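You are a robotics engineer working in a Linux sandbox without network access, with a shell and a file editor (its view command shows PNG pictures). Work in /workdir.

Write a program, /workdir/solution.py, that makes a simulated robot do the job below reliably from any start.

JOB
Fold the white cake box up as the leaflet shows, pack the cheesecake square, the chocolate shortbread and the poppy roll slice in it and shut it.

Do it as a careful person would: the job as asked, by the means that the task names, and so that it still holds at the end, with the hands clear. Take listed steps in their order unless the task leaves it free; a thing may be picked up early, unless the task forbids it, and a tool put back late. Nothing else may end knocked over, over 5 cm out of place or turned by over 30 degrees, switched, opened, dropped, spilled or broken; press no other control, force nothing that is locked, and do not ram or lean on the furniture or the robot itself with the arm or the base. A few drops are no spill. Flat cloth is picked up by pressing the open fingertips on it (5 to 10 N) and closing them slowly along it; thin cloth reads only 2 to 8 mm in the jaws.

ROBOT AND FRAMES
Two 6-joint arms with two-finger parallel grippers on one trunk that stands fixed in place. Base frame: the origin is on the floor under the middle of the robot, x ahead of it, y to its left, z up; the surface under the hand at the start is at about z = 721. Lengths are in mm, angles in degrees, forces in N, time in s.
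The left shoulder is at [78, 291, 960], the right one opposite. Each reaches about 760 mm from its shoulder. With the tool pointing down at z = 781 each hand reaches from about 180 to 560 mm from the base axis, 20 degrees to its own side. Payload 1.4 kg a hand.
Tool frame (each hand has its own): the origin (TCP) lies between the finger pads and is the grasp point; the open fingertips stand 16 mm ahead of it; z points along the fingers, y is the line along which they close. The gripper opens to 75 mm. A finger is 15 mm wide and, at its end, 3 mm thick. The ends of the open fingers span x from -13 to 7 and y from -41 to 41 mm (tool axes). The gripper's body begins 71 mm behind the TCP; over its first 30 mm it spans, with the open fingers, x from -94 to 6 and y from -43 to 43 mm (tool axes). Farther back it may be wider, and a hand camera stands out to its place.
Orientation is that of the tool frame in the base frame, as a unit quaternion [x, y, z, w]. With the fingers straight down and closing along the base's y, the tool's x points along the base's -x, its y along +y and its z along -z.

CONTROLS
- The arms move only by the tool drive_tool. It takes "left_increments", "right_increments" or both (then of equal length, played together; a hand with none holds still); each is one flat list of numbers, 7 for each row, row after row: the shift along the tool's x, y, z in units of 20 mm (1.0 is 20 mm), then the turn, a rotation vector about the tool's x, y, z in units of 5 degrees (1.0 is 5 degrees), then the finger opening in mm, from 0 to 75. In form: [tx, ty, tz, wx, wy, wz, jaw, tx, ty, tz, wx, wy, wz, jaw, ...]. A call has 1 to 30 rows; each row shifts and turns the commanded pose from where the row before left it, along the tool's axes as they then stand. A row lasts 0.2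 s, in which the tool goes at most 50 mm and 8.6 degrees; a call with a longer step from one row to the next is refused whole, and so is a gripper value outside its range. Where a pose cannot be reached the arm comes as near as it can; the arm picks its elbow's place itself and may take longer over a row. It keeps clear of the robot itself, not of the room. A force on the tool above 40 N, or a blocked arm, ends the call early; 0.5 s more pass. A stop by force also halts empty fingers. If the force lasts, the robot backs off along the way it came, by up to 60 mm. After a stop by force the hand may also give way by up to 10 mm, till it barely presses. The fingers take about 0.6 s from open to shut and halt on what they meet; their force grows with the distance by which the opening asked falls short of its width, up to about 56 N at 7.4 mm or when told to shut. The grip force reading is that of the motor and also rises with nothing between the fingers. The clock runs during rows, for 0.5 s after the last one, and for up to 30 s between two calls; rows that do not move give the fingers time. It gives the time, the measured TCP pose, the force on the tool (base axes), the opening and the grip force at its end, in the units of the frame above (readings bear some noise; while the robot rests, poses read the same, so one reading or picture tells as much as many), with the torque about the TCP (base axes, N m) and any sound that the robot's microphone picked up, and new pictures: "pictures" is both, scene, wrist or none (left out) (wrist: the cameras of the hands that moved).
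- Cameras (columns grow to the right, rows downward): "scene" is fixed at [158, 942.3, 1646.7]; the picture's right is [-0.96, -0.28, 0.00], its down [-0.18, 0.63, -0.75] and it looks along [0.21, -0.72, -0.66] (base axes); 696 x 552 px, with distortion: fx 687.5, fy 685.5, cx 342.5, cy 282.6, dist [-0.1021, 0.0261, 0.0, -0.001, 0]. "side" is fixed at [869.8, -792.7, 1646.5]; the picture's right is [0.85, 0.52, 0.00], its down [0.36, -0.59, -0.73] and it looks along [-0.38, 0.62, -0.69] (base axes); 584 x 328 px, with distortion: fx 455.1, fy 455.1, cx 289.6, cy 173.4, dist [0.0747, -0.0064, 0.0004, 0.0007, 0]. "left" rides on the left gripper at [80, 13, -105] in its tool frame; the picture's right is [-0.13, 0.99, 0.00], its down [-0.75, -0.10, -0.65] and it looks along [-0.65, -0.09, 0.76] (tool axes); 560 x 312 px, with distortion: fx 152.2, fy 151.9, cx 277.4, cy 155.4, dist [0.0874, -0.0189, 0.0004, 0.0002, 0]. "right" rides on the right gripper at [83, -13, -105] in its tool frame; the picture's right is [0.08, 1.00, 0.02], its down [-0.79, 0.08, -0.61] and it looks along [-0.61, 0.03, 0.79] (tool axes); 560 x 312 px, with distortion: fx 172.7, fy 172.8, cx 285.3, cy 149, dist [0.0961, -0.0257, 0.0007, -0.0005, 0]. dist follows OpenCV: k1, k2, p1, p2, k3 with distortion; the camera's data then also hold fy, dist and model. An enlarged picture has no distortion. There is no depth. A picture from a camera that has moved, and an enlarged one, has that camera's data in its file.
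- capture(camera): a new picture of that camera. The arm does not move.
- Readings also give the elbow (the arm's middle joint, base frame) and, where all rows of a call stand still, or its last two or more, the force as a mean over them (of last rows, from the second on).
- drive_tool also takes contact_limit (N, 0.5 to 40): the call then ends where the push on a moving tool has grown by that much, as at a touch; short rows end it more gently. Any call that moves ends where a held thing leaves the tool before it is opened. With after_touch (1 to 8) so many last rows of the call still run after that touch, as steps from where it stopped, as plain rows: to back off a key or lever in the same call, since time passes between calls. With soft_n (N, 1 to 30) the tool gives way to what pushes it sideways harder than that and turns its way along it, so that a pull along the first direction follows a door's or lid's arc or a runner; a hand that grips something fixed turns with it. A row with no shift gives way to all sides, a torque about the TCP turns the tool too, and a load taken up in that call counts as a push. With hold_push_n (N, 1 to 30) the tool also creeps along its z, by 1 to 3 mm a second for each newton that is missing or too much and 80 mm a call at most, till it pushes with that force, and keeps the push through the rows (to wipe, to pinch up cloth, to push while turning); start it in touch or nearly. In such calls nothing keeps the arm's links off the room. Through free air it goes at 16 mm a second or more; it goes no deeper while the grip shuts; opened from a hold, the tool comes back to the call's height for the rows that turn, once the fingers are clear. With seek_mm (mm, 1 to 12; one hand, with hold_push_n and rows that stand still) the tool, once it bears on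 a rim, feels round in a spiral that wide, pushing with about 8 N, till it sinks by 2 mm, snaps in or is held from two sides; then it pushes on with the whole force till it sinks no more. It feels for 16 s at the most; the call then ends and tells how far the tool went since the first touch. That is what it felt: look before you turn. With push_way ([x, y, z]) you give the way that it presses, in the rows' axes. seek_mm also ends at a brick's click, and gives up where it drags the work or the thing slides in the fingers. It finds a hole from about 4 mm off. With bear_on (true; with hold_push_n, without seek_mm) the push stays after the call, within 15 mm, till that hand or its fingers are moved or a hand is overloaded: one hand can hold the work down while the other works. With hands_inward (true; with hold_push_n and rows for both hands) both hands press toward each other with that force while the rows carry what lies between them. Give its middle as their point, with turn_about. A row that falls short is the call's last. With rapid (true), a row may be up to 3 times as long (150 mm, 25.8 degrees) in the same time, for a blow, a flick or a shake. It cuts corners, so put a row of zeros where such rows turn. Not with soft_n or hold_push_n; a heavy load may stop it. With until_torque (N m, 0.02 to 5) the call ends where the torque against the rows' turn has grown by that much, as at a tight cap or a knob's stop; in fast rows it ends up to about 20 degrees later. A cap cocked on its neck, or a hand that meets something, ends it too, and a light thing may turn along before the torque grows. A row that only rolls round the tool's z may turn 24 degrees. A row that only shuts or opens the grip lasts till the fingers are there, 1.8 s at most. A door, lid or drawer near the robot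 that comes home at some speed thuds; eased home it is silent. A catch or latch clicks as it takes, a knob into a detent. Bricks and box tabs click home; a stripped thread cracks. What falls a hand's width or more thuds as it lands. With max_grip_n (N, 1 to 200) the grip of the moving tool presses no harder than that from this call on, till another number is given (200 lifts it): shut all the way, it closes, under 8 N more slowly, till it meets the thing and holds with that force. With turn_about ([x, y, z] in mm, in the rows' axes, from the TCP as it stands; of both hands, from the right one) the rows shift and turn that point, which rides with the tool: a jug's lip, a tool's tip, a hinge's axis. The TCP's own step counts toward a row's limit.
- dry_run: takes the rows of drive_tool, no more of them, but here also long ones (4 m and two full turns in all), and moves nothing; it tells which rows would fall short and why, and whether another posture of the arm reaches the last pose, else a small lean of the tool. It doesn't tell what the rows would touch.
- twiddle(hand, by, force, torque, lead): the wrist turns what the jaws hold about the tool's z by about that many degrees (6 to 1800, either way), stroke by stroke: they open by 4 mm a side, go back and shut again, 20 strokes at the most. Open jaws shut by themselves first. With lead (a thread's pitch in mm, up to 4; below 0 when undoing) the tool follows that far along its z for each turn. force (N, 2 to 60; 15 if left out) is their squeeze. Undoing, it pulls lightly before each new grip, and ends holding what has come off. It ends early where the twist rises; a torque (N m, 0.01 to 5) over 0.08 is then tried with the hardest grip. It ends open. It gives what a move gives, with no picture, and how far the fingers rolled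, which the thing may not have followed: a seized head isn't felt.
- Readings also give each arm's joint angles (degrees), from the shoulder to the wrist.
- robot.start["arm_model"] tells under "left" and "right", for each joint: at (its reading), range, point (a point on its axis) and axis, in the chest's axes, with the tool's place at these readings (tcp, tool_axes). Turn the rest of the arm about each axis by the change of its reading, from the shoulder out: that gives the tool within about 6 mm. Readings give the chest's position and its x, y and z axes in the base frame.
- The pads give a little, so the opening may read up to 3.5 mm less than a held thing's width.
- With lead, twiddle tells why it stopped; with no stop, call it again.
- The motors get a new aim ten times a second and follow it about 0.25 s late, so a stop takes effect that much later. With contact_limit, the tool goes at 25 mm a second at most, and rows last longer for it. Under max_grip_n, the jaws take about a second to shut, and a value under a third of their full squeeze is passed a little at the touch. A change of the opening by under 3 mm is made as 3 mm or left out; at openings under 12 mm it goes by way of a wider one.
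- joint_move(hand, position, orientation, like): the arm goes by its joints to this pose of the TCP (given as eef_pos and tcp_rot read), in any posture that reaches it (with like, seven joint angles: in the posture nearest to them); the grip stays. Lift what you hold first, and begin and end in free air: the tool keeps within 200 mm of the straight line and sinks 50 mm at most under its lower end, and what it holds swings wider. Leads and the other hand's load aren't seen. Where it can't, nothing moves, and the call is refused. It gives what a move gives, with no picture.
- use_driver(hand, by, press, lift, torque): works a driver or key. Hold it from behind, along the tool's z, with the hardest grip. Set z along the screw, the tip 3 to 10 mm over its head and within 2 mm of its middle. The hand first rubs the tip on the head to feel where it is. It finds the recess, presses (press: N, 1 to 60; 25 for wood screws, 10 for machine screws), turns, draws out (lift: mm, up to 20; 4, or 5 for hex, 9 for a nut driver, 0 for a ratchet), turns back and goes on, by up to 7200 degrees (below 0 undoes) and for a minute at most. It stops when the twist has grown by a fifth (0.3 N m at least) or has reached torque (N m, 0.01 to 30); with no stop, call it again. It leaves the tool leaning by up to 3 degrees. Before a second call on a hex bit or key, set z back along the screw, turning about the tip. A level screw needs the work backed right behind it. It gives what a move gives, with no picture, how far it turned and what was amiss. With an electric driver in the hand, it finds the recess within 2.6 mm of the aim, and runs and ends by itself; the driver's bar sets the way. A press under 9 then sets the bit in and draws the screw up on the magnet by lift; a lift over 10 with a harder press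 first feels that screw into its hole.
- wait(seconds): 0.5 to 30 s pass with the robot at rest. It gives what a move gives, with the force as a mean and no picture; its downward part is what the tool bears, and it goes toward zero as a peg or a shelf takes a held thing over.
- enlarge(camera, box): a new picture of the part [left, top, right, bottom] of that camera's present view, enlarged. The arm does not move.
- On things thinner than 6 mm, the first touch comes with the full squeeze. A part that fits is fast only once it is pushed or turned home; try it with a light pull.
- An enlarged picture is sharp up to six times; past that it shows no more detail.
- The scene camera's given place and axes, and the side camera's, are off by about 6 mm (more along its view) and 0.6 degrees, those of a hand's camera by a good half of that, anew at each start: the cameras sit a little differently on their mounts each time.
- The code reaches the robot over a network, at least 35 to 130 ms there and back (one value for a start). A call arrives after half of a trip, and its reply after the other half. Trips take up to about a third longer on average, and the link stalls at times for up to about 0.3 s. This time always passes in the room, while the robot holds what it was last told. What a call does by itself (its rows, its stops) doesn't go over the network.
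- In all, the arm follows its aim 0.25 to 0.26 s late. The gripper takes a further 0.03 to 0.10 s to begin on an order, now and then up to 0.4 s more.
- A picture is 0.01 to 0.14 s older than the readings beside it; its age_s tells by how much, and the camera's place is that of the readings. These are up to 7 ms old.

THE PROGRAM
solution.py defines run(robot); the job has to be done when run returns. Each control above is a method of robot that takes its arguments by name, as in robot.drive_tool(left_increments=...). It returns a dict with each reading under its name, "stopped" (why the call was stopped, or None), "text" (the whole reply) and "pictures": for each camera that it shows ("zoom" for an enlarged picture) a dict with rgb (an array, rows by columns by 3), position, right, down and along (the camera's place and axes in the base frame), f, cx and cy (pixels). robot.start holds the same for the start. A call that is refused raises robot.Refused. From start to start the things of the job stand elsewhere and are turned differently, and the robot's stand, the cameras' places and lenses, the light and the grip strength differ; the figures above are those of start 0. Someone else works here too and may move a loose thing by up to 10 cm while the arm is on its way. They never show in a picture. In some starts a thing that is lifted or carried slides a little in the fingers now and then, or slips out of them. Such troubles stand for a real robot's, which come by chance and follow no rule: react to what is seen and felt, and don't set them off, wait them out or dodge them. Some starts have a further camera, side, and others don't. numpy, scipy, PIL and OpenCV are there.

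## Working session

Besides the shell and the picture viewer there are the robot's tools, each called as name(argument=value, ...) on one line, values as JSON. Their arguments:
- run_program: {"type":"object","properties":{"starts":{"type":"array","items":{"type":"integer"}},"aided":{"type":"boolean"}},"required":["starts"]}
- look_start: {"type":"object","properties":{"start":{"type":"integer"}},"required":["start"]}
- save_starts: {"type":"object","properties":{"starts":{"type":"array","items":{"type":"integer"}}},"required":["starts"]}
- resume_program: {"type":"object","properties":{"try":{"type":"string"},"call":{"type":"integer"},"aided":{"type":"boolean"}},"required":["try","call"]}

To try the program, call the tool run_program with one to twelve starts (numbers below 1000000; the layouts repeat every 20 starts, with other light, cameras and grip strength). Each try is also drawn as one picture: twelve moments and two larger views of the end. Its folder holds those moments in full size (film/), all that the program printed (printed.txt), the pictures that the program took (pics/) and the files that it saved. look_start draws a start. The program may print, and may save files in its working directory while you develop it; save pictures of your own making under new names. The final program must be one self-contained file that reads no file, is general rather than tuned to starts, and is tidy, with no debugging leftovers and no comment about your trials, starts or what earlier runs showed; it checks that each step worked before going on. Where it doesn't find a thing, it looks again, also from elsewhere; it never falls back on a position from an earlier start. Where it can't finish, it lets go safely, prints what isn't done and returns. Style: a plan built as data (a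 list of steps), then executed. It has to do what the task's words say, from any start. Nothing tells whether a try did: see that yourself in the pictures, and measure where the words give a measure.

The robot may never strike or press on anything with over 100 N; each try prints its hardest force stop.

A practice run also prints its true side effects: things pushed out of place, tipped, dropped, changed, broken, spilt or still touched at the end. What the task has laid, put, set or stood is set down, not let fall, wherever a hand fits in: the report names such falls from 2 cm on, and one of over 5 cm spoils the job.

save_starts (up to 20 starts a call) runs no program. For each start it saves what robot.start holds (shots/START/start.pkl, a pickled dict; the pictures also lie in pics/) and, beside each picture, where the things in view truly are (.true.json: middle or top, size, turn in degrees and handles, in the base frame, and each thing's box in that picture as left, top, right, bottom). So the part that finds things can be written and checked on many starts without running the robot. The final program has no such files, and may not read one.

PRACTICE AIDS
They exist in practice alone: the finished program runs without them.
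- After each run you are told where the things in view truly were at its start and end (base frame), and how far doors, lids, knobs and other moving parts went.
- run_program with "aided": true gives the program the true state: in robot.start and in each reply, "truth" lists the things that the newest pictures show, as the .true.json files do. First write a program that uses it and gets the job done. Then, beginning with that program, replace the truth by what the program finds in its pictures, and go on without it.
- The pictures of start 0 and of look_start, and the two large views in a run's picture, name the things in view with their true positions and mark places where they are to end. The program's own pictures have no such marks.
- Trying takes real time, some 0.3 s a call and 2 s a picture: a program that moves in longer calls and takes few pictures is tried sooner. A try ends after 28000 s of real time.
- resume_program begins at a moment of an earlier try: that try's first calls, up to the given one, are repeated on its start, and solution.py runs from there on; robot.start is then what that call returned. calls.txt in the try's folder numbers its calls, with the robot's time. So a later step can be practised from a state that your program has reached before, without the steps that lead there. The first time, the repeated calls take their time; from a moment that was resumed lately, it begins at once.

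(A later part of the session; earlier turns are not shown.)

```bash
cd /workdir; ./lg 080_start225 690 | cut -c1-330; echo; ./lg 080_start222 330 | cut -c1-260 | head -30
```

```text
080_start225 #696 choc[-25,-35,11] |
#699 pack poppy roll slice merit 9.2 pack R (50 198) 40 (0 31) 0 inspect 91.7 [-2.1 0.6 0. ] 0 56.7 #727 popp[-3,31,12] |
#730 lift lid table move 3 [363. 128. 1.] #744 box[361,131,721]y2t0 chee[36,-36,13] choc[-24,-35,11] popp[-1,30,12] | [(L (near wing -15 -0.55 -1))] #748 |[-2.1 -0.9 -0.2] #759 box[360,133,721]y2t0 beF=92 lid=1 wN=99 chee[38,-35,13] choc[-21,-35,11] popp[1,31,12] |
#759 lift lid table [(L (near wing -15 0 -1))] #774 box[362,139,721]y2t0 lid=0 fl=67 chee[39,-36,13] choc[-20,-35,11] |
#774 lift lid table merit 11.6 [(L (far wing -15 0.55 1))] #778 |[-2.1 0.5 0. ] #789 box[357,145,721]y2t0 lid=1 wF=98 wN=98 chee[37,-35,13] choc[-22,-34,11] popp[0,31,12] |[-2.9 -2.9 0.4]
#789 lift lid table merit 11.8 [(L (near wing -15 0.55 -1))] #804 box[358,148,721]y2t0 wN=99 chee[39,-35,13] choc[-21,-34,11] popp[1,32,12] |[-2.4 -0.4 0.5] PRINT Stopped since 4 tries to lift lid table have failed. Not done: lift lid table; shut lid
END 805 box[358,148,721]y2t0 sF=91 sN=90 feF=90 feN=90 beF=92 beN=93 fw=90 wt=91 iw=88 lid=1 wF=98 wN=99 fl=67 chee[39,-35,13] choc[-21,-34,11] popp[1,32,12] t1236

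080_start222 #348 sN=90 beN=94 bw=-1 lid=1 |
#348 raise back wall and lid move 3 [295. 220. 15.] #362 box[304,221,714]y16t0 bw=0 lid=0 | merit 8.8 [(R (180 -30)) (L (front wall 15 0 1))] #378 box[304,225,715]y16t1 beN=93 wt=90 iw=91 bw=90 lid=10 fl=2 |[ 0.9 -3.2 0.7]bw+4 share 41.4 196 #391 box[308,227,7
#391 prise far wing table [(R (0 1 20))] #396 |[-4.8 -0.4 -0.4]bw+101 lid+4 wF-4 #410 box[300,227,714]y15t0 beF=93 bw=0 lid=0 wF=17 wN=1 |bw+105 wF-19
#410 prise far wing table [(R (0 1 20))] #414 |bw+105 wF-19 #428 box[299,227,714]y14t0 wF=20 |bw+105 lid+4 wF-22
#428 prise far wing table [(R (0 1 20))] #432 |bw+105 lid+4 wF-23 #446 wF=25 |bw+105 lid+4 wF-27
#446 prise far wing table [(R (-0.3 1 20))] #450 |bw+105 lid+4 wF-27 #464 wF=31 |bw+105 lid+4 wF-26
#464 prise far wing table [(R (-0.55 1 20))] #468 |bw+105 lid+4 wF-25 #482 wF=44 |bw+105 lid+4 wF-38
#482 prise far wing table [(R (-0.75 1 20))] #486 |bw+105 lid+4 wF-38 #500 box[301,228,714]y14t0 wF=49 |bw+105 lid+4 wF-42
#500 prise far wing table [(R (0 1 15))] #504 |bw+105 lid+4 wF-42 #518 box[303,228,714]y15t0 |bw+105 lid+4 wF-48
#518 prise far wing table [(R (-0.3 1 15))] #522 |bw+105 lid+5 wF-48 #536 box[305,229,714]y15t0 |bw+104 lid+5 wF-52
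#536 prise far wing table [(R (-0.55 1 15))] #540 |bw+104 lid+5 wF-52 #554 box[307,230,714]y15t0 |bw+104 lid+5 wF-52
#554 prise far wing table [(R (-0.75 1 15))] #558 |bw+104 lid+5 wF-52 #572 box[308,231,714]y15t0 |bw+104 lid+5 wF-48
#572 prise far wing table [(R (-0.3 1 27))] #576 |bw+104 lid+5 wF-48 #590 box[310,231,714]y16t0 |bw+103 lid+5 wF-48
#590 prise far wing table [(R (-0.55 1 27))] #594 |bw+103 lid+6 wF-48 #608 box[313,232,714]y16t0 |bw+103 lid+6 wF-47
#608 prise far wing table [(R (-0.75 1 27))] #612 |bw+103 lid+6 wF-47 #626 box[315,232,714]y16t0 |bw+103 lid+6 wF-51
#626 prise far wing table merit 10 [(R (-0.3 1 20))] #630 |bw+103 lid+6 wF-51 #644 box[317,232,714]y16t0 |bw+102 lid+6 wF-46
#644 prise far wing table merit 9.3 [(R (-0.3 1 27))] #648 |bw+102 lid+7 wF-46 #662 box[319,233,714]y16t0 |bw+102 lid+6 wF-50 PRINT Stopped since 15 tries to prise far wing table have failed. Not done: prise far wing table; stand far wing up; crease far wing s
END 663 box[319,233,714]y16t0 sF=91 sN=90 feF=90 feN=90 beF=93 beN=93 fw=90 wt=89 iw=90 wF=49 wN=1 fl=1 t1036
```

```bash
cd /workdir && diff old/src_074/60_fold.py src/60_fold.py | grep '^<' | cut -c1-170; cat exp/h1.py | cut -c1-200
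```

```text
<     def tippers(self, lean):
<         return self.handles(["front wall"], (0, lean), 42)
< 
<     def hoist(self, hand, hold, under, up):
<         """Tip the box so that a finger gets under the lid, and push lid and back wall upright."""
<         rig, (_, _, level, tipped, _) = self.rig, hold.poses
<         self.seize(hold)
<         rig.follow(hand, under[1], step=20)
<         rig.move(hold.hand, tipped, swing=3)
<         rig.follow(hand, under[2], up[0], step=15)
<         rig.follow(hand, *up[1:], step=20)
<         """Crease the back wall by standing it up with the lid; then lay the lid back to work on it."""
<         work, hold = self.prepare(lengthwise(ways, 0), self.tippers(12), shapes=self.box.legs(UPRIGHT)[0])
<         (under, up, down), (_, _, level, _, lifted) = ways(*work.detail), hold.poses
<         self.hoist(work.hand, hold, under, up)
<         lying = self.box.folds["back wall"] + self.box.folds["lid"] < 18
<         work, *holds, block, tuck = self.prepare(lengthwise(pushing, 0), *[self.tippers(19)] * int(lying),
<             self.hoist(work.hand, hold, *self.under_lid(293, *work.detail))
<         if not lying:
<         """Whether the lid's front edge is down at the rim, where the bent flap can only hang inside."""
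<         return ahead > 60 and height < WALL + 9 and self.box.folds["flap"] > 50
import os,zlib,base64,builtins
_run,_co,_look,_survey,_note=run,carry_out,Eyes.look,Eyes.survey,note
DBG.update(stage=-1,cks={},G=np.eye(4),on=False)
def print(*a): builtins.print(*a); _note('PRINT',*a)
def note(*a):
    if a[0]=='share' and a[1]>45 or a[0]=='better' and not MOCK or a[0]=='found' and DBG['stage']==0: return
    if a[0]=='STEP':
        rig,eyes=DBG['rig'],DBG['eyes']
        if a[1]==CFG.get('stop') or DBG['n']>CFG.get('calls',1e9): raise SystemExit
        DBG['on']=any(k in a[1] for k in CFG.get('trace',[]))
        DBG['cks'][DBG['n']]=zlib.compress(pickle.dumps(dict(stage=DBG['stage'],n=DBG['n'],G=DBG['G'],arms={h:x.__dict__ for h,x in rig.arms.items()},
            table=rig.room.table,depth=np.float16(rig.room.depth),box=eyes.box and (eyes.box.T,eyes.box.folds),true=(TRUE['box'].T,TRUE['box'].folds),
            pastries={k:tuple(p) for k,p in eyes.pastries.items()},cams=(eyes.palettes,eyes.scene),heights=eyes.heights)))
        a=('#%d'%DBG['n'],*a[1:],'cpu%d'%time.process_time())
    _note(*a)
def truth_box(): return TRUE['box'].moved(DBG['G']@pose(TRUE['box'].T[:3,3]*[1,1,0],TRUE['box'].T[:3,:3]))
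def survey(s):
    _survey(s); t=TRUE['box'].T; DBG['G']=s.box.T@inv(pose(t[:3,3]*[1,1,0],t[:3,:3])); note('cal',xyw(s.box),list(s.pastries))
def look(s,expected=None,**k):
    if MOCK: s.believe(s.box.folded({n:a for n,a in (expected or {}).items() if s.box.folds[n]!=LATCHED.get(n)})); return []
    before=s.box; views=_look(s,expected,**k); DBG['looks'].append(([v.id for v in views],before.T,before.folds,expected,DBG['n']))
    o=''
    if s.rig.reply.get('truth'):
        t=truth_box(); o=tstr()
        if CFG.get('true'): s.believe(t)
        else:
            e=(xyw(s.box)-xyw(t))[[0,1,3]]; o+='|'+(str(e) if (abs(e)>[2,2,1.5]).any() else '')+' '.join('%s%+d'%(AB[n],s.box.folds[n]-t.folds[n]) for n in AB if abs(s.box.folds[n]-t.folds[n])>4)
    else: o=str(xyw(s.box)[[0,1,3]].round())+' '.join('%s=%d'%(AB[n],s.box.folds[n]) for n in AB if abs(s.box.folds[n]-before.folds[n])>2)
    if len(o)>1: note('  look#%d'%DBG['n'],o)
    return views
Eyes.survey,Eyes.look=survey,look
def carry_out(stage,rig,eyes):
    DBG.update(rig=rig,eyes=eyes); DBG['stage']+=1
    if CK and DBG['stage']<CK['stage']: return
    if CK and DBG['stage']==CK['stage']:
        for h,x in rig.arms.items(): x.__dict__.update(CK['arms'][h])
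        if MOCK:
            for h,x in rig.arms.items(): rig.robot.r.T[h]=x.command
        DBG.update(n=CK['n'],G=CK['G']); rig.room=Room(CK['table'],np.float32(CK['depth'])); eyes.heights=CK['heights']; TRUE['box']=Box(*CK['true'])
        eyes.believe(Box(*CK['box'])); eyes.pastries={k:Pastry(*p) for k,p in CK['pastries'].items()}; eyes.palettes,eyes.scene=CK.get('cams',({0:0},None)); eyes.furnish()
    return _co(stage,rig,eyes)
def run(robot):
    global CK
    if MOCK and len(MOCK)>1: CK=MOCK[1]
    if MOCK: Eyes.watch_box=lambda s: []; Eyes.sees=Eyes.makes_out=lambda s,name: True; Eyes.inspect=lambda s,hand,name: s.pastries[name]
    CK=CK and pickle.loads(zlib.decompress(base64.b64decode(CK) if isinstance(CK,str) else CK))
    robot=Counted(robot)
    if CK: robot.start=dict(robot.start,pictures={})
    try: _run(robot)
    except SystemExit: pass
    finally: _note('END',DBG['n'],tstr(True),'t%d cpu%d'%(DBG['rig'].reply['time'],time.process_time())); dump(DBG['rig'],DBG['eyes'],cks=DBG['cks'],G=DBG['G'])
_fi=Folder.__init__
def _finit(s,*a):
    _fi(s,*a)
    if CK: s.creased={n for n,a in CK['box'][1].items() if a>80}
Folder.__init__=_finit
```

```bash
cd /workdir && cat src/58_hands.py
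```

```text
# ---------------------------------------------------------------- handling the box

HEEL = -6.                                          # tool x of the fingertip's blunt corner
SCANT, AMPLE, PLENTY = 3., 8., 12.                  # merits: degrees or millimetres to spare
HANDY = vec(370, 0, 0), vec(0, -130, 0)             # the handiest place, and the box's point for it

# A way to do something; the hand comes in by the first pose. Its merit counts only up to a ceiling.
Option = namedtuple("Option", "hand poses jaw detail ceiling", defaults=[PLENTY])


class Handler:
    """Chooses hands and postures, holds the box and moves it to where the work can be done."""

    def __init__(self, rig, eyes):
        self.rig, self.eyes = rig, eyes

    @property
    def box(self):
        return self.eyes.box

    def ranked(self, options, shift, least):
        """The options that can be carried out after a shift as (merit, option, balls), the best first."""
        room, found = self.rig.room, []
        for hand, arm in self.rig.arms.items():
            own = [(i, option) for i, option in enumerate(options) if option.hand == hand]
            if not own:
                continue
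            size = max(len(option.poses) for _, option in own)
            q, spare = arm.ik(shift @ np.array([np.resize(option.poses, (size, 4, 4)) for _, option in own]))
            reached = np.flatnonzero(spare.min(1) > least)
            p, r = arm.balls(q[reached], own[0][1].jaw)
            over = p[..., 2] - r - room.table
            over[..., :FINGERS] = np.where(over < 4, room.depth[cells(p)], PLENTY)[..., :FINGERS]
            free = np.minimum(np.minimum(over, 5 + (room.from_things(p) - r) / 2).min((1, 2)),
                              from_body(arm, q[reached], own[0][1].jaw).min(1))
            for k, merit, centres in zip(reached, np.minimum(free, spare[reached].min(1)), p):
                rank, option = own[k]
                blame = self.rig.shunned.count((hand, option.detail))
                found.append((min(merit, option.ceiling) - 2 * blame - 1e-4 * rank, option, (centres, r)))
        return sorted((f for f in found if f[0] > least), key=by_merit, reverse=True)

    def choose(self, lists, swept, origin, T, least):
        """The best merit with the box at T, and an option of each list for it.

        One hand does the first list's part and the other hand all the rest. The card sweeps some points."""
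        rankings, best = [], (least, None)
        leeway = from_shelf(apply(T @ inv(origin), swept)).min(initial=PLENTY)
        for options in lists:
            rankings.append(leeway > least and self.ranked(options, T @ inv(origin), least))
            if not rankings[-1]:
                return best
        for merit, lead, balls in rankings[0][:25]:
            merit, chosen = min(merit, leeway), [lead]
            for ranking in rankings[1:]:
                partner = best[0], None
                for worth, option, others in ranking:
                    if min(merit, worth) <= partner[0]:
                        break
                    if option.hand != lead.hand:
                        worth = min(merit, worth, 5 + (gap(balls, others) - ARM_GAP) / 2)
                        partner = max(partner, (worth, option), key=by_merit)
                merit = partner[0]
                chosen.append(partner[1])
            best = max(best, (merit, chosen), key=by_merit)
        return best

    def plan_view(self):
        """The points of the box in its own frame, with the lid also laid back."""
        return apply(inv(self.box.T), np.r_[self.box.cloud(), self.box.folded({"back wall": 0}).cloud()])

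    def places(self):
        """Some free places for the box, the handiest first."""
        room, here, shape = self.rig.room, self.box.T, self.plan_view()
        inside = cv2.erode(np.uint8(footprint(apply(here, shape))), disc(2))
        rim = shape[inside[cells(apply(here, shape))] == 0][::2]
        steps = self.rig.random.normal(size=(4000, 3)) * np.linspace(.1, 1.3, 4000)[:, None]
        yaw = heading(here[:3, 0])
        turns = spin(Z, np.radians(yaw - wrap(yaw, 180) + 14 * steps[:, 2]))
        spots = HANDY[0] + steps * (45, 75, 0) + here[2, 3] * Z - turns @ HANDY[1]
        points = rim @ np.swapaxes(turns, 1, 2) + spots[:, None]
        leeway = room.from_things(points).min(1)
        free = ((from_shelf(points) > 5) & ((points[..., 0] > 135) | (room.depth[cells(points)] > 0))).all(1)
        free = np.flatnonzero(free & (leeway > 5) & (room.depth[cells(spots)] > 80) & (room.depth[cells(points.mean(1))] > 60))
        free = free[np.argsort((np.linalg.norm(steps, axis=1) - np.minimum(leeway, 25) / 30)[free])]
        return [pose(spots[k], turns[k]) for k in free[np.unique(np.int32(np.linspace(0, .99, 150) ** 2 * len(free)))[:len(free)]]]

    def path_to(self, place):
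        """A path along the table on which the box pushes nothing, or None."""
        here, shape = self.box.T, self.plan_view()

        def touching(T):
            return (self.rig.room.from_things(apply(T, shape)) < 2).sum()

        for bow in (0, 20, 40):
            path = [pose(-bow * np.sin(np.pi * s) * X) @ blend(here, place, s) for s in np.linspace(0, 1, 8)[1:]]
            if max(map(touching, path)) <= touching(here):
                return path

    def better(self, rate, least):
        """A move of the box to a place where rate(place, least) finds more room, or None."""
        move = None
        for enough in AMPLE + vec(3, 0, -1, -1, -2, -2, -3, -3):
            if move and least > enough or not move and least > enough + 1.5:
                break
            for place in self.places():
                worth, way = rate(place, least)
                path = way and self.path_to(place)
                mover = path and self.mover(path)
                if mover:
                    move, least = mover, worth
                    if worth > max(enough, AMPLE):
                        break
        note("better", least)
        return move

    def arrange(self, rate, moves=3):
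        """Move the box till there is ample room for some work; gives what is chosen for it."""
        for moves_left in range(moves, -1, -1):
            merit, choice = rate(self.box.T, SCANT)
            move = merit < AMPLE and moves_left and self.better(rate, merit + 1.5 * bool(choice))
            if not move:
                break
            move()
            note("move", merit, xyw(self.box)[[0, 1, 3]].round())
            self.eyes.look()
        if not choice:
            raise Crowded("there is no room for it")
        note("merit", merit)
        return choice

    def approach(self, chosen, origin):
        """Bring the hands to their first poses and look; gives the options for where the box then is."""
        rig, before = self.rig, self.box.T
        rig.chosen = [(option.hand, option.detail) for option in chosen]
        if len(chosen) == 1:
            rig.park(rig.other(chosen[0].hand))
        for hand, poses, jaw, *_ in chosen[1::-1]:
            rig.travel(hand, before @ inv(origin) @ poses[0], jaw)
        self.eyes.look()
        if (apart(before, self.box.T) > vec(15, 5)).any():
            raise Failure("the box has moved")
        return [option._replace(poses=self.box.T @ inv(origin) @ np.array(option.poses)) for option in chosen]

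    def prepare(self, *lists, shapes=()):
        """Get box and hands ready for an option of each list, with room for the box to take some shapes."""
        origin, swept = self.box.T, np.vstack([np.zeros((0, 3)), *(shape.cloud() for shape in shapes)])
        chosen = self.arrange(partial(self.choose, [list(options) for options in lists], swept, origin))
        note("chosen", [(o.hand, o.detail) for o in chosen])
        return self.approach(chosen, origin)

    def standing(self, box, but=()):
        """The points of the card that are off the table."""
        cloud = box.cloud([name for name in NAMES if name not in but])
        return np.r_[cloud[cloud[:, 2] > self.rig.room.table + 12], np.zeros((1, 3))]

    def clear(self, options, margin, but=()):
        """The options that bring the hand in clear of the panels that stand up; the clearer the better."""
        standing = cKDTree(self.standing(self.box, but))
        for option in options:
            p, r = hand_balls(np.array(option.poses[:3]), option.jaw)
            spare = (standing.query(p, distance_upper_bound=70)[0] - r).min() - margin
            if spare > 0:
                yield option._replace(ceiling=min(option.ceiling, AMPLE - 1 + spare / 2.5))

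    def holds(self, spots, jaw=50, height=75, but=()):
        """Ways to press the open fingertips on one of some flat spots of the box."""
        return self.clear((Option(hand, [raised(T, height), T], jaw, (spot, azimuth, pitch))
                           for spot, hand, pitch, azimuth in product(spots, HANDS, (-15, 0, -30, -45, 15), range(0, 360, 20))
                           for T in [self.box.T @ placed([*spot, CARD / 2], downward(azimuth, pitch),
                                                         (HEEL * np.sign(pitch), 0, 16))]), 8, but)

    def hold(self, option, force=12.):
        hand, (_, T, *_), *_ = option
        self.rig.move(hand, raised(T, 12), raised(T, 4), raised(T, -2))
        self.rig.move(hand, T, push=wrench(T, (TIP, -force * Z)))

    def let_go(self, option):
        T = self.rig.arms[option.hand].goal
        self.rig.move(option.hand, T)
        self.rig.move(option.hand, raised(T, 8), raised(T, 75))

    def edge_frame(self, name, along, way, pitch):
        """A frame (x outward, z up) on a crease that lies on the table, and a tool's turn across it.

        Along is the place on the panel's straight edge, from -1 to 1."""
        panel = PANELS[name]
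        out = np.cross(Z, panel.axis)
        a, b = (p for p in panel.outline if (p - panel.hinge) @ out > width_of(name) - .1)
        spot = (a + b) / 2 + along * (b - a) / 2 - width_of(name) * out
        return self.box.T @ pose(spot, rot(Z, heading(out))), downward(90 * way, pitch)

    def handles(self, names, leans, lift, places=(0, .55, -.55)):
        """Ways to take a standing wall from above, lift the box by it and lean it as given."""
        options = []
        for name, pitch, along, hand, way in product(names, (0, -15, 15, -30, -42), places, HANDS, (1, -1)):
            H, R = self.edge_frame(name, along, way, pitch)
            out = WALL * cosd(min(90, self.box.folds[name] + leans[0])) / 2
            frames = [H @ pose(np.zeros(3), rot(Y, lean)) for lean in leans]
            held = [F @ placed([0, 0, 18], R) for F in frames]
            coming = [frames[0] @ placed([out, 0, z], R) for z in (73, 18)]
            options.append(Option(hand, [*coming, *held, raised(held[0], lift)], 44, (name, pitch, along, way)))
        return self.clear(options, 0)

    def seize(self, option):
        hand, (_, first, T, *_), jaw, *_ = option
        self.rig.move(hand, first, step=14)
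        self.rig.play({hand: [Way(blend(first, T, s), jaw * (1 - s)) for s in (.3, .6, 1, 1, 1)]})

    def release(self, option):
        hand, (above, first, *_), jaw, *_ = option
        T = self.rig.arms[hand].goal
        self.rig.move(hand, T)
        self.rig.play({hand: [Way(blend(T, first, s), jaw * s) for s in (.3, .6, 1, 1)]})
        self.rig.move(hand, above)

    def mover(self, path):
        """A way to get the box along a path: by a wall if one stands, else under the fingertips."""
        walls = [name for name in ("front wall", "near side", "far side") if self.box.folds[name] > 80]
        if walls:
            options = self.handles(walls, [0], 3)
        else:
            options = self.holds([(0, y) for y in (-50, 0, -115, 50, -200)], 75)
        shifts = [T @ inv(self.box.T) for T in path[::-3]]
        found = self.ranked([o._replace(poses=[*o.poses, *(shift @ T for shift in shifts for T in o.poses)])
                             for o in options], np.eye(4), SCANT)
        return found and partial(self.carry if walls else self.slide, found[0][1], path)

    def slide(self, planned, path):
        option, = self.approach([planned], self.box.T)
        track = [T @ inv(self.box.T) @ option.poses[1] for T in path]
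        self.hold(option, 7)
        self.rig.move(option.hand, *track, step=10, swing=2,
                      push=wrench(track[-1], (TIP, 2.5 * unit((track[-1] - track[-2])[:3, 3]) - 7 * Z)))
        self.eyes.believe(self.box.moved(path[-1]))
        self.let_go(option)

    def carry(self, planned, path):
        option, = self.approach([planned], self.box.T)
        track = [T @ inv(self.box.T) @ option.poses for T in path]
        self.seize(option)
        self.rig.move(option.hand, *(poses[3] for poses in (option.poses, *track)), track[-1][2], step=10, swing=2)
        self.eyes.believe(self.box.moved(path[-1]))
        self.release(option._replace(poses=track[-1]))
```

```bash
cd /workdir && cat src/65_pack.py; ./lg 080_start213 590 735 | cut -c1-420
```

```text
# ---------------------------------------------------------------- packing

SOFT_GRIP = 4.                                      # newtons that leave no dent
SQUASH = 9.                                         # and the most that the jaws may close on a pastry
BITE = vec(-2, 0, 8)                                # the tool's point in the middle of a pastry
LENS = vec(82, 0, -105)                             # about where a hand's camera sits
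CARRY = 88.                                         # the lift that clears the walls
BENCH = vec(330, -130, 0), vec(330, 260, 2000)      # the line along which the box is worked on
ASIDE = 200.                                        # how far from it a pastry is out of the way
SPOTS = (35, -35), (-35, -35), (0, 31), (35, 33), (-35, 33), (0, -35), (35, 0), (-35, 0)


def spacing(spots, taken):
    """How far some spots of the base lie from each other and from those that are taken, up to enough."""
    return min([58, *(np.abs(np.subtract(a, b)).max() for i, a in enumerate(spots) for b in (*spots[:i], *taken))])


def off_bench(points):
    return np.linalg.norm(points - np.clip(points, *BENCH), axis=-1)


def astride_pastry(foot, azimuth, pitch):
    """The tool round a pastry, with the fingertips just clear of what it lies on."""
    T = placed(foot, downward(azimuth, -pitch), BITE)
    return raised(T, foot[2] + 3 - apply(T, [[6, 0, 16], [-6, 0, 16]])[:, 2].min())


class Packer(Handler):
    """Sets the pastries into the box."""

    def __init__(self, rig, eyes):
        super().__init__(rig, eyes)
        self.fallen = set()                         # pastries that were picked up and not set down

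    def spot_of(self, name):
        return apply(inv(self.box.T), self.eyes.pastries[name].foot)[:2]

    def vacancies(self, inside):
        """The best spots for the other pastries while some lie in the box, and their spacing."""
        taken = [self.spot_of(name) for name in inside]
        return max(((spacing(spots, taken), spots) for spots in combinations(SPOTS, len(PASTRIES) - len(inside))), key=by_merit)

    def inside(self):
        return [name for name in self.eyes.pastries if np.abs(self.spot_of(name)).max() < 60]

    def packed(self, name):
        """Whether a pastry was set in the box and, with those that go in before it, leaves room for the rest."""
        earlier = list(PASTRIES)[:list(PASTRIES).index(name) + 1]
        return (name in set(self.inside()) - self.fallen and not upended(self.eyes.pastries[name])
                and self.vacancies(set(earlier) & set(self.inside()))[0] > 52)

    def picks(self, name):
        """The ways to pick a pastry up, ranked."""
        eyes, pastry = self.eyes, self.eyes.pastries[name]
        lift, jaw = (CARRY, min(75, pastry.width + 15)) if eyes.aboard(name) else (45, 75)
        foot, pitches, step = pastry.foot, (*range(0, 40, 4), *range(40, 56, 2)), 360 // pastry.corners
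        if upended(pastry):
            foot, pitches, step = prism(pastry).mean(0) - 9 * Z, (*range(-40, 0, 4), *pitches), 180
        eyes.furnish(but=name)
        picks = self.ranked([Option(hand, [raised(T, lift), T], jaw, (pitch, azimuth))
                             for pitch in pitches for azimuth in range(90, 450, step)
                             for T in [astride_pastry(foot, pastry.yaw + azimuth, pitch)] for hand in HANDS], np.eye(4), 0)
        eyes.furnish()
        return [(min(merit, self.elbow_room(apply(pick.poses[1], [[0, -jaw / 2, 8], [0, jaw / 2, 8]]), name) - 8), pick, balls)
                for merit, pick, balls in picks]

    def elbow_room(self, fingers, name):
        """How far the fingers that take a pastry stay from the others in the box."""
        others = [self.eyes.pastries[other] for other in self.inside() if other != name]
        return min((np.abs((fingers - other.foot) @ rot(Z, other.yaw)).max(1).min() - other.width / 2 for other in others),
                   default=np.inf)

    def beside(self, picks, T):
        """Merit and option of each pick while the box stands at T, where it may be in the way or block the view."""
        box = self.box.moved(T)
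        walls = cKDTree(self.standing(box))
        for merit, pick, (p, r) in picks:
            hidden, = box.hides(apply(pick.poses[0], LENS), apply(pick.poses[1], [BITE]) - 8 * Z)
            room = (walls.query(p, distance_upper_bound=80)[0] - r).min()
            yield min(merit + 8, room + 3, 5 if hidden else 15) - pick.detail[0] / 50, pick

    def top_side(self, pastry):
        """The way that a pastry's top faces; one that has tipped off a rim has its underside toward it."""
        axis, card = attitude(pastry)[:, 2], self.standing(self.box)
        away = pastry.foot - card[cKDTree(card).query(pastry.foot)[1]]
        return -axis if upended(pastry) and axis[:2] @ away[:2] < 0 else axis

    def pair(self, top, picks, puts, origin, T, least):
        """The best merit with the box at T, and a way to pick up and one to put down that leave a pastry's top up."""
        def rated(merit, A, B):
            upright = top @ A[:3, :3] @ B[2, :3]
            slant = np.degrees(np.arccos(min(1, abs(upright))))
            merit -= max(slant / 12, slant / 2 - 18) + max(0, -3 * A[:3, 1] @ B[:3, 1])
            return merit if upright > 0 else min(merit, SCANT + merit / 20)

        puts = self.ranked(puts, T @ inv(origin), SCANT)
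        return max([(least, None)] + [
            (rated(min(merit, worth + 8), pick.poses[0], put.poses[0]), [pick, put])
            for merit, pick in self.beside(picks, T) if merit > least
            for worth, put, _ in puts if put.hand == pick.hand], key=by_merit)

    def pack(self, name):
        """Set a pastry down on a free spot of the base, with the box moved to suit."""
        eyes, pastry = self.eyes, self.eyes.locate(name)
        origin, others = self.box.T, set(self.inside()) - {name}
        spot = self.vacancies(others)[1][0]
        closing = max((90, 0), key=lambda angle: min(
            min(110 - np.abs(finger).max(), spacing([finger], [self.spot_of(other) for other in others]))
            for finger in spot + 36 * np.outer((1, -1), (cosd(angle), sind(angle)))))
        puts = self.clear((Option(hand, [raised(T, CARRY), raised(T, 25), T], pastry.width + 11, (pitch, azimuth))
                           for pitch in range(-32 * upended(pastry), 41, 4)
                           for azimuth in heading(origin[:3, 0]) + closing + vec(90, -90)
                           for T in [astride_pastry(self.box.at("base", *spot, CARD / 2), azimuth, pitch)]
                           for hand in HANDS), 2)
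        try:
            pick, put = self.arrange(partial(self.pair, self.top_side(pastry), self.picks(name), list(puts), origin),
                                     0 if eyes.aboard(name) else 3)
        except Crowded:
            self.fallen.discard(name)
            raise
        note("pack", pick.hand, pick.detail, put.detail[0], spot, closing)
        self.approach([pick], self.box.T)
        self.transfer(name, pick, self.box.T @ inv(origin) @ put.poses[-1], self.box.at("base", *spot, CARD / 2),
                      lambda: self.box.T)

    def on_card(self):
        """The pastries that lie on a panel other than the base, if only in part."""
        return [name for name, pastry in self.eyes.pastries.items()
                if self.rig.clutter.query(pastry.foot)[0] < pastry.width / 2 - 4 and name not in self.inside()]

    def put_aside(self):
        """Take the pastry that is most in the way of the folding to a free spot farther off."""
        eyes, room = self.eyes, self.rig.room
        loose = self.on_card() or [name for name, pastry in eyes.pastries.items()
                                   if not eyes.aboard(name) and off_bench(pastry.foot) < ASIDE]
        if not loose:
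            return
        name = min(loose, key=lambda name: off_bench(eyes.pastries[name].foot))
        foot, spots = eyes.locate(name).foot, GROUND[::5, ::5].reshape(-1, 3) + (room.table + 1) * Z
        spots = spots[(off_bench(spots) > ASIDE + 15) & (room.depth[cells(spots)] > 60) & (spots[:, 0] > 240)
                      & (room.from_things(spots) > 55) & (self.rig.clutter.query(spots)[0] > 60)]
        options = []
        for spot, (merit, pick) in product(sorted(spots, key=lambda spot: np.linalg.norm(spot - foot))[:80],
                                           sorted(self.beside(self.picks(name), self.box.T), key=by_merit)[:-13:-1]):
            shoulder = self.rig.arms[pick.hand].foot
            down = pose(spot, rot(Z, heading(spot - shoulder) - heading(foot - shoulder))) @ pose(-foot) @ pick.poses[1]
            way = [raised(blend(pick.poses[1], down, s), CARRY) for s in np.linspace(0, 1, 5)]
            options += [pick._replace(poses=[*pick.poses, *way, down], detail=tuple(spot))] * int(merit > SCANT)
        for _, option, _ in self.ranked(options, np.eye(4), 0)[:1]:
            note("aside", name, option.hand, np.array(option.detail))
            self.approach([option], self.box.T)
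            self.transfer(name, option, option.poses[-1], vec(*option.detail), lambda: np.eye(4))

    def transfer(self, name, pick, down, foot, place):
        """Take a pastry gently from where the hand now sees it, and let go of it at a pose.

        That pose moves with what the pastry is set on, whose own pose place() gives."""
        rig, eyes, hand, arm = self.rig, self.eyes, pick.hand, self.rig.arms[pick.hand]
        planned, seen = pick.poses[1], eyes.inspect(hand, name)
        centre = apply(planned, BITE)
        askew = wrap(seen.yaw - heading(planned[:3, 1]), 90) if sided(seen) else 0
        if np.linalg.norm((seen.foot - centre)[:2]) > 14 or abs(askew) > 14:
            raise Failure(f"the {name} has moved")
        T = pose((seen.foot - centre) * [1, 1, 0]) @ about(centre, rot(Z, askew)) @ planned
        lifted = max((raised(blend(T, down, s), CARRY) for s in np.arange(0, .4, .06)), key=lambda U: min(arm.spare([U]), 5))
        way_up, before = [raised(T, 15), raised(T, 42), lifted], place()

        def squeeze():
            rig.play({hand: [Way(arm.goal, 0)] * 8}, slips=0, max_grip_n=SOFT_GRIP)
            arm.jaw = max(0, np.clip(seen.width - SQUASH, arm.width - SQUASH + 2, arm.width - 2))

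        def holding():
            if arm.grip < 1.2:
                squeeze()
            return abs(arm.width - seen.width) < 15

        def bring(*poses, **pace):
            if not holding():
                raise Failure(f"the {name} is not in the fingers")
            rig.play({hand: rig.line(hand, *poses, **pace)}, slips=0)

        for goal in (raised(T, 28), T):
            rig.move(hand, goal, step=10)
            rig.settle(hand)
        squeeze()
        self.fallen.add(name)
        try:
            bring(*way_up, raised(down, CARRY), step=18, swing=4)
            eyes.watch_box()
            if (apart(before, place()) > vec(20, 6)).any():
                raise Failure("the box has moved")
            down, foot = place() @ inv(before) @ down, apply(place() @ inv(before), foot)
            bring(raised(down, CARRY), step=8)
            rig.settle(hand, 2.5)
            bring(raised(down, 12), down, step=8)
        except Failure:
            if holding():
                bring(raised(arm.goal, lifted[2, 3] - arm.goal[2, 3]), *way_up[::-1], T, step=14, swing=4)
            raise
        self.fallen.discard(name)
        eyes.pastries[name] = seen._replace(foot=foot, yaw=heading(down[:3, 1]), tilt=0.)
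        eyes.furnish()
        rig.jaws(hand, seen.width + 11, max_grip_n=200)
        rig.move(hand, raised(down, 25), raised(down, CARRY))
        if not eyes.sees(name):
            del eyes.pastries[name]
            raise Failure(f"the {name} is not where it was set down")
080_start213 #603 box[377,351,721]y-7t0 beF=92 fl=66 |
#603 pack cheesecake square merit 14.3 pack L (36 90) 36 (35 -35) 90 #610 |[-0.3 2.1 0.1] inspect 89.4 [-2.7 0.6 0. ] -0.1 46.4 #632 chee[35,-34,14] |[-1.1 2.2 0.2]
#635 pack chocolate shortbread merit 8.7 pack L (28 180) 24 (-35 -35) 90 #642 |[0.7 2.5 0.1] inspect 91.1 [-4.4 1.9 0. ] -0 46.2 #661 choc[-32,-34,12] |[0.3 2.8 0.1] #664 |[0.2 2.7 0.1]
#664 pack poppy roll slice #667 |[0.2 2.9 0.1] pack L (36 162) 36 (0 31) 0 gone [poppy roll slice] found poppy roll slice [605.6 217. 722.8] #671 |[0.8 2.4 0. ] inspect 93.8 [-7.7 0.7 0. ] 0 52.8 PRINT Trouble on trying to pack poppy roll slice: poppy roll slice has moved #678 |[0.8 2.1 0. ]
#678 pack poppy roll slice merit 10.4 pack L (40 198) 40 (0 31) 0 inspect 95.8 [-5.3 0.1 0. ] -0 52.2
#692 l[223 -101 87] e[223 -136 -9] w43.2 {stopped: stopped in row 8 (L hand): held thing L tool; commanded pose is now measured one stopped in PRINT Trouble on trying to pack poppy roll slice: stopped in row 8 (L hand): held thing L tool; commanded pose is now measured one
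#700 pack poppy roll slice found poppy roll slice [575.7 229.9 722.8] merit 14.6 pack L (20 180) 20 (0 31) 0 inspect 67.4 [-6.9 -0.4 0. ] 0 47 #727 popp[-2,36,12] |[-0.5 4.5 0.1] #730 |[-0.5 4.5 0.1]
#730 lift lid table [(L (far wing 0 0.55 -1))]
```

```bash
cd /workdir && sed -n '683,730p' runs/080_start213/calls.txt | cut -c1-200; ls runs/080_start213; cat mk; ls exp
```

```text
683 1022.3 s capture
684 1022.4 s capture
685 1022.4 s capture
686 1022.7 s capture
687 1023.8 s drive_tool
688 1024.9 s drive_tool
689 1025.8 s drive_tool
690 1026.5 s drive_tool
691 1028.8 s drive_tool
692 1031.3 s drive_tool
693 1032.1 s joint_move
694 1032.8 s joint_move
695 1037.4 s drive_tool
696 1038.6 s drive_tool
697 1039.7 s drive_tool
698 1039.8 s capture
699 1039.8 s capture
700 1039.9 s capture
701 1040.2 s capture
702 1040.3 s capture
703 1040.3 s capture
704 1044.0 s drive_tool
705 1044.0 s capture
706 1044.1 s capture
707 1044.2 s capture
708 1044.4 s capture
709 1045.5 s drive_tool
710 1046.3 s drive_tool
711 1047.1 s drive_tool
712 1048.3 s drive_tool
713 1049.0 s drive_tool
714 1049.8 s drive_tool
715 1052.0 s drive_tool
716 1058.1 s drive_tool
717 1058.2 s capture
718 1058.3 s capture
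719 1058.3 s capture
720 1059.3 s drive_tool
721 1060.3 s drive_tool
722 1063.2 s drive_tool
723 1064.8 s drive_tool
724 1066.5 s drive_tool
725 1066.6 s capture
726 1066.6 s capture
727 1066.9 s capture
728 1067.1 s capture
729 1067.2 s capture
730 1067.3 s capture
calls.txt
d.pkl
film
film.png
log.txt
pics
printed.txt
solution.py
#!/usr/bin/env python3
"""mk 'CFG dict' [run call]"""
import sys,glob,pickle,base64
s=''.join(open(f).read() for f in sorted(glob.glob('/workdir/src/*.py'))+['/workdir/exp/dbg.py','/workdir/exp/h1.py'])
ck=None
if len(sys.argv)>2: ck=base64.b64encode(pickle.load(open(glob.glob(f'/workdir/runs/{sys.argv[2]}*/d.pkl')[0],'rb'))['cks'][int(sys.argv[3])]).decode()
import os
if os.environ.get("X"): s+=open(f"/workdir/exp/{os.environ[chr(88)]}.py").read()
s+=f"CFG=dict({sys.argv[1] if len(sys.argv)>1 else ''})\nCK={ck!r}\n"; compile(s,'solution.py','exec'); open('/workdir/solution.py','w').write(s)
dbg.py
dent.py
e1.py
e10.py
e2.py
e3.py
e4.py
e5.py
e6.py
e7.py
e8.py
e9.py
f1.py
f2.py
f3.py
f4.py
f5.py
f6.py
f7.py
f8.py
f9.py
g1.py
grip.py
h1.py
lib0.py
nop.py
p1.py
phys.py
refall.py
vis0.py
x1.py
```

```bash
cd /workdir && cat src/40_rig.py
```

```text
# ---------------------------------------------------------------- moving

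ARM_GAP = 18.                                       # least room between the two arms


def gap(a, b):
    """Least distance between two sets of balls."""
    (p, r), (q, s) = a, b
    p, q = p.reshape(-1, 3), q.reshape(-1, 3)
    return (cdist(p, q) - np.resize(r, len(p))[:, None] - np.resize(s, len(q))).min()


def raised(T, height):
    return pose(height * Z) @ T


def backed(T, distance):
    return T @ pose(-distance * Z)


class Rig:
    """Moves the two arms by true poses."""

    def __init__(self, robot):
        self.robot = robot
        self.reply = robot.start
        self.arms = {h: Arm(robot.start, h) for h in HANDS}
        self.heard = ""
        self.room = Room(721.)
        self.clutter = cKDTree(np.zeros((1, 3)))
        self.random = np.random.default_rng(0)
        self.chosen, self.shunned = [], []          # postures in use, and those that have led to a mishap

    def other(self, hand):
        return HANDS[hand == "left"]

    def take(self, reply):
        self.reply = reply
        self.heard += reply.get("heard") or ""
        for arm in self.arms.values():
            arm.read(reply)

    def wait(self, seconds):
        self.take(self.robot.wait(seconds=seconds))

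    def rows(self, paths):
        """The drive rows of {hand: [Way, ...]}, and the entry that each row belongs to."""
        rows, entries = {h: [] for h in paths}, []
        for i in range(max(map(len, paths.values()), default=0)):
            aims = {h: self.arms[h].aim(p[min(i, len(p) - 1)]) for h, p in paths.items()}
            n = 1 + int(max(max(apart(self.arms[h].command, T) / vec(45, 8)) for h, T in aims.items()))
            entries += [i] * n
            for h, T in aims.items():
                arm = self.arms[h]
                stops = [blend(arm.command, T, k / n) for k in range(n + 1)]
                for A, B in zip(stops, stops[1:]):
                    step = inv(A) @ B
                    rows[h].append([*step[:3, 3] / 20, *np.degrees(rotvec(step[:3, :3])) / 5, arm.jaw])
                arm.command = T
        return rows, entries

    def play(self, paths, slips=3, **options):
        """Drive the hands along their ways; the card may slip in the fingers so many times.

        A pose that an arm can all but reach counts as reached."""
        resting = {h: [Way(arm.goal, arm.jaw, arm.push)] for h, arm in self.arms.items()}
        rows, entries = self.rows(paths)
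        for i in range(0, len(entries), 30):
            try:
                self.take(self.robot.drive_tool(**options, **{
                    h + "_increments": [float(x) for r in rows[h][i:i + 30] for x in r] for h in rows}))
            except self.robot.Refused as refusal:
                self.anchor()
                raise Failure(refusal) from None
            trace(self, paths)
            why = self.reply["stopped"] or " ".join(f"{k}: {v}" for k, v in self.reply.items() if "out of reach" in k)
            if why:
                self.anchor()
                row, lack = re.search(r"row (\d+)", why), re.search(r"short by (\S+) mm and (\S+) deg", why)
                near = bool(lack) and max(map(float, lack.groups())) < 9
                if not (near or slips and "held thing" in why):
                    raise Failure(why)
                k = entries[min(i + (int(row[1]) if row else 30), len(entries)) - 1]
                rest = {**resting, **{h: p[min(k, len(p) - 1) + (near and h in why):] for h, p in paths.items()}}
                return self.play({h: p for h, p in rest.items() if p}, slips - (not near))

    def anchor(self):
        """Make sure of the poses that the motors aim at, since rows only add to them."""
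        for hand, arm in self.arms.items():
            for shift in ([0, 0, 0], [10, 0, 10], [25, 15 * arm.side, 25]):
                T = pose(shift) @ arm.reading
                try:
                    self.take(self.robot.joint_move(hand=hand, position=T[:3, 3].tolist(),
                                                    orientation=Rotation.from_matrix(T[:3, :3]).as_quat().tolist()))
                    break
                except self.robot.Refused:
                    T = arm.reading
            arm.restart(T)

    def line(self, hand, *goals, jaw=None, push=FREE, step=20., swing=5., after=None):
        """Rows along straight lines through the goals; the push changes gradually."""
        arm = self.arms[hand]
        at, opening, now = after or Way(arm.goal, arm.jaw, arm.push)
        poses, rows = [], []
        for goal in goals:
            n = 1 + int(max(apart(at, goal) / vec(step, swing)))
            poses += [blend(at, goal, (k + 1) / n) for k in range(n)]
            at = goal
        while poses or np.linalg.norm(push - now) > 1e-6:
            now = push + (now - push) * max(0, 1 - 3 / (np.linalg.norm((push - now)[:3]) + 1e-9))
            rows.append(Way(poses.pop(0) if poses else at, opening if jaw is None else jaw, now))
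        return rows

    def move(self, hand, *goals, **how):
        return self.play({hand: self.line(hand, *goals, **how)})

    def follow(self, hand, *knots, step=8., swing=4.):
        """Go through some ways, with pose and opening changing together."""
        arm = self.arms[hand]
        rows = []
        for a, b in zip((Way(arm.goal, arm.jaw, arm.push), *knots), knots):
            n = 1 + int(max(*apart(a.pose, b.pose) / vec(step, swing), abs(b.jaw - a.jaw) / 14))
            rows += [Way(blend(a.pose, b.pose, s), a.jaw + s * (b.jaw - a.jaw), a.push + s * (b.push - a.push))
                     for s in np.arange(1, n + 1) / n]
        self.play({hand: rows})

    def jaws(self, hand, opening, **options):
        arm = self.arms[hand]
        rows = 2 + int(abs(opening - arm.width) / 25)
        return self.play({hand: [Way(arm.goal, opening, arm.push)] * rows}, **options)

    def settle(self, hand, tolerance=1.5, tries=2):
        """Take out what friction has left of the way to the goal."""
        arm = self.arms[hand]
        for _ in range(tries):
            if np.linalg.norm(apply(arm.pose, TIP) - apply(arm.goal, TIP)) < tolerance:
                break
            e = arm.q_goal + arm.bend(arm.q_goal) - arm.q - arm.bend(arm.q, arm.way)
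            matters = np.abs(e) * np.linalg.norm(arm.jacobian(arm.q, TIP)[1][:3], axis=0) > .6
            arm.trim = arm.trim + np.where(matters, e, 0)
            arm.lead = np.where(matters & (e * arm.lead < 0), .6 * np.sign(e), arm.lead)
            self.play({hand: [Way(arm.goal, arm.jaw, arm.push)]})
        arm.trim = np.zeros(6)

    def sweep(self, hand, poses, jaw):
        """The balls of an arm at each of some poses."""
        arm = self.arms[hand]
        return arm.balls(arm.ik(poses)[0], jaw)

    def body(self, hand):
        arm = self.arms[hand]
        return arm.balls(np.array([arm.q, arm.ik(arm.command)[0]]), arm.width)

    def gaps(self, hand, q, jaw):
        """An arm's distance from the other arm, from the robot's body and from all else."""
        p, r = self.arms[hand].balls(q, jaw)
        free = np.min([p[..., 2] - self.room.table, self.room.from_things(p),
                       self.clutter.query(p, distance_upper_bound=100)[0]], 0)
        return vec(gap((p, r), self.body(self.other(hand))), from_body(self.arms[hand], q, jaw).min(), (free - r).min())

    def route(self, hand, goal):
        """Joint angles along a free way to a pose, or None."""
        arm, here, random = self.arms[hand], self.arms[hand].goal, self.random
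        gaps = partial(self.gaps, hand, jaw=max(arm.width, arm.jaw))
        wanted = np.minimum(gaps(arm.ik([here, goal])[0]) - 2, vec(ARM_GAP + 15, 15, 22))
        tries = [[]] + [[raised(T, max(0, top - T[2, 3])) for T in (here, goal)]
                        for top in max(here[2, 3], goal[2, 3]) + vec(0, 30, 60, 100, 150)]
        for k in range(240):
            shift = random.normal(size=3) * (20 + k / 3) + vec(0, arm.side * k / 3, 40)
            via = pose(shift) @ blend(here, goal, random.uniform())
            tries.append([[via], [raised(here, 50), via, raised(goal, 50)],
                          [pose(shift) @ here, pose(shift) @ goal]][k % 3])
        best, shortfall = None, 8
        for poses in tries:
            knots, spare = arm.ik([here, *poses, goal])
            if shortfall > 0 and (spare[1:-1] > 4).all():
                q = np.vstack([np.linspace(a, b, 2 + int(np.abs((b - a) / np.radians([2, 2, 2, 3, 3, 4])).max()))[1:]
                               for a, b in zip(knots, knots[1:])])
                if (lack := (wanted - gaps(q)).max()) < shortfall:
                    best, shortfall = q, lack
        return best

    def travel(self, hand, goal, jaw=None):
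        """Go through free air; the other arm makes room where it has to."""
        arm = self.arms[hand]
        if gap(self.sweep(hand, [goal], 75), self.body(self.other(hand))) < ARM_GAP - 5:
            self.park(self.other(hand))
        q = self.route(hand, goal)
        if q is None and not self.arms[self.other(hand)].push.any():
            self.park(self.other(hand))
            q = self.route(hand, goal)
        if q is None:
            raise Failure(f"the {hand} hand has no free way")
        ways = [Way(T, arm.jaw, FREE) for T in arm.fk(q[1::2])]
        return self.play({hand: ways + [Way(goal, arm.jaw if jaw is None else jaw, FREE)] * 2})

    def park(self, hand):
        arm = self.arms[hand]
        for x, y, z in ((200, 40, 190), (180, 0, 230), (160, 90, 200)):
            goal = placed(vec(*arm.foot[:2], self.room.table) + [x, arm.side * y, z], downward(180 - 25 * arm.side, -10))
            if max(apart(arm.goal, goal)) < 3:
                return
            q = self.route(hand, goal)
            if q is not None:
                return self.play({hand: [Way(T, arm.jaw, FREE) for T in (*arm.fk(q[1::2]), goal)]})
        raise Failure(f"the {hand} hand cannot get out of the way")

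    def retreat(self):
        """Let go of everything and draw the hands back."""
        for hand, arm in self.arms.items():
            T, holding = arm.goal, arm.grip > 2 and arm.width > .6
            with suppress(Failure):
                self.play({hand: [Way(T, arm.width + 18 * holding)] * 3}, max_grip_n=200)
            with suppress(Failure):
                if T[2, 3] < self.room.table + 85:
                    self.move(hand, raised(backed(T, 12), 12), raised(backed(T, 20), 60), step=12)
```

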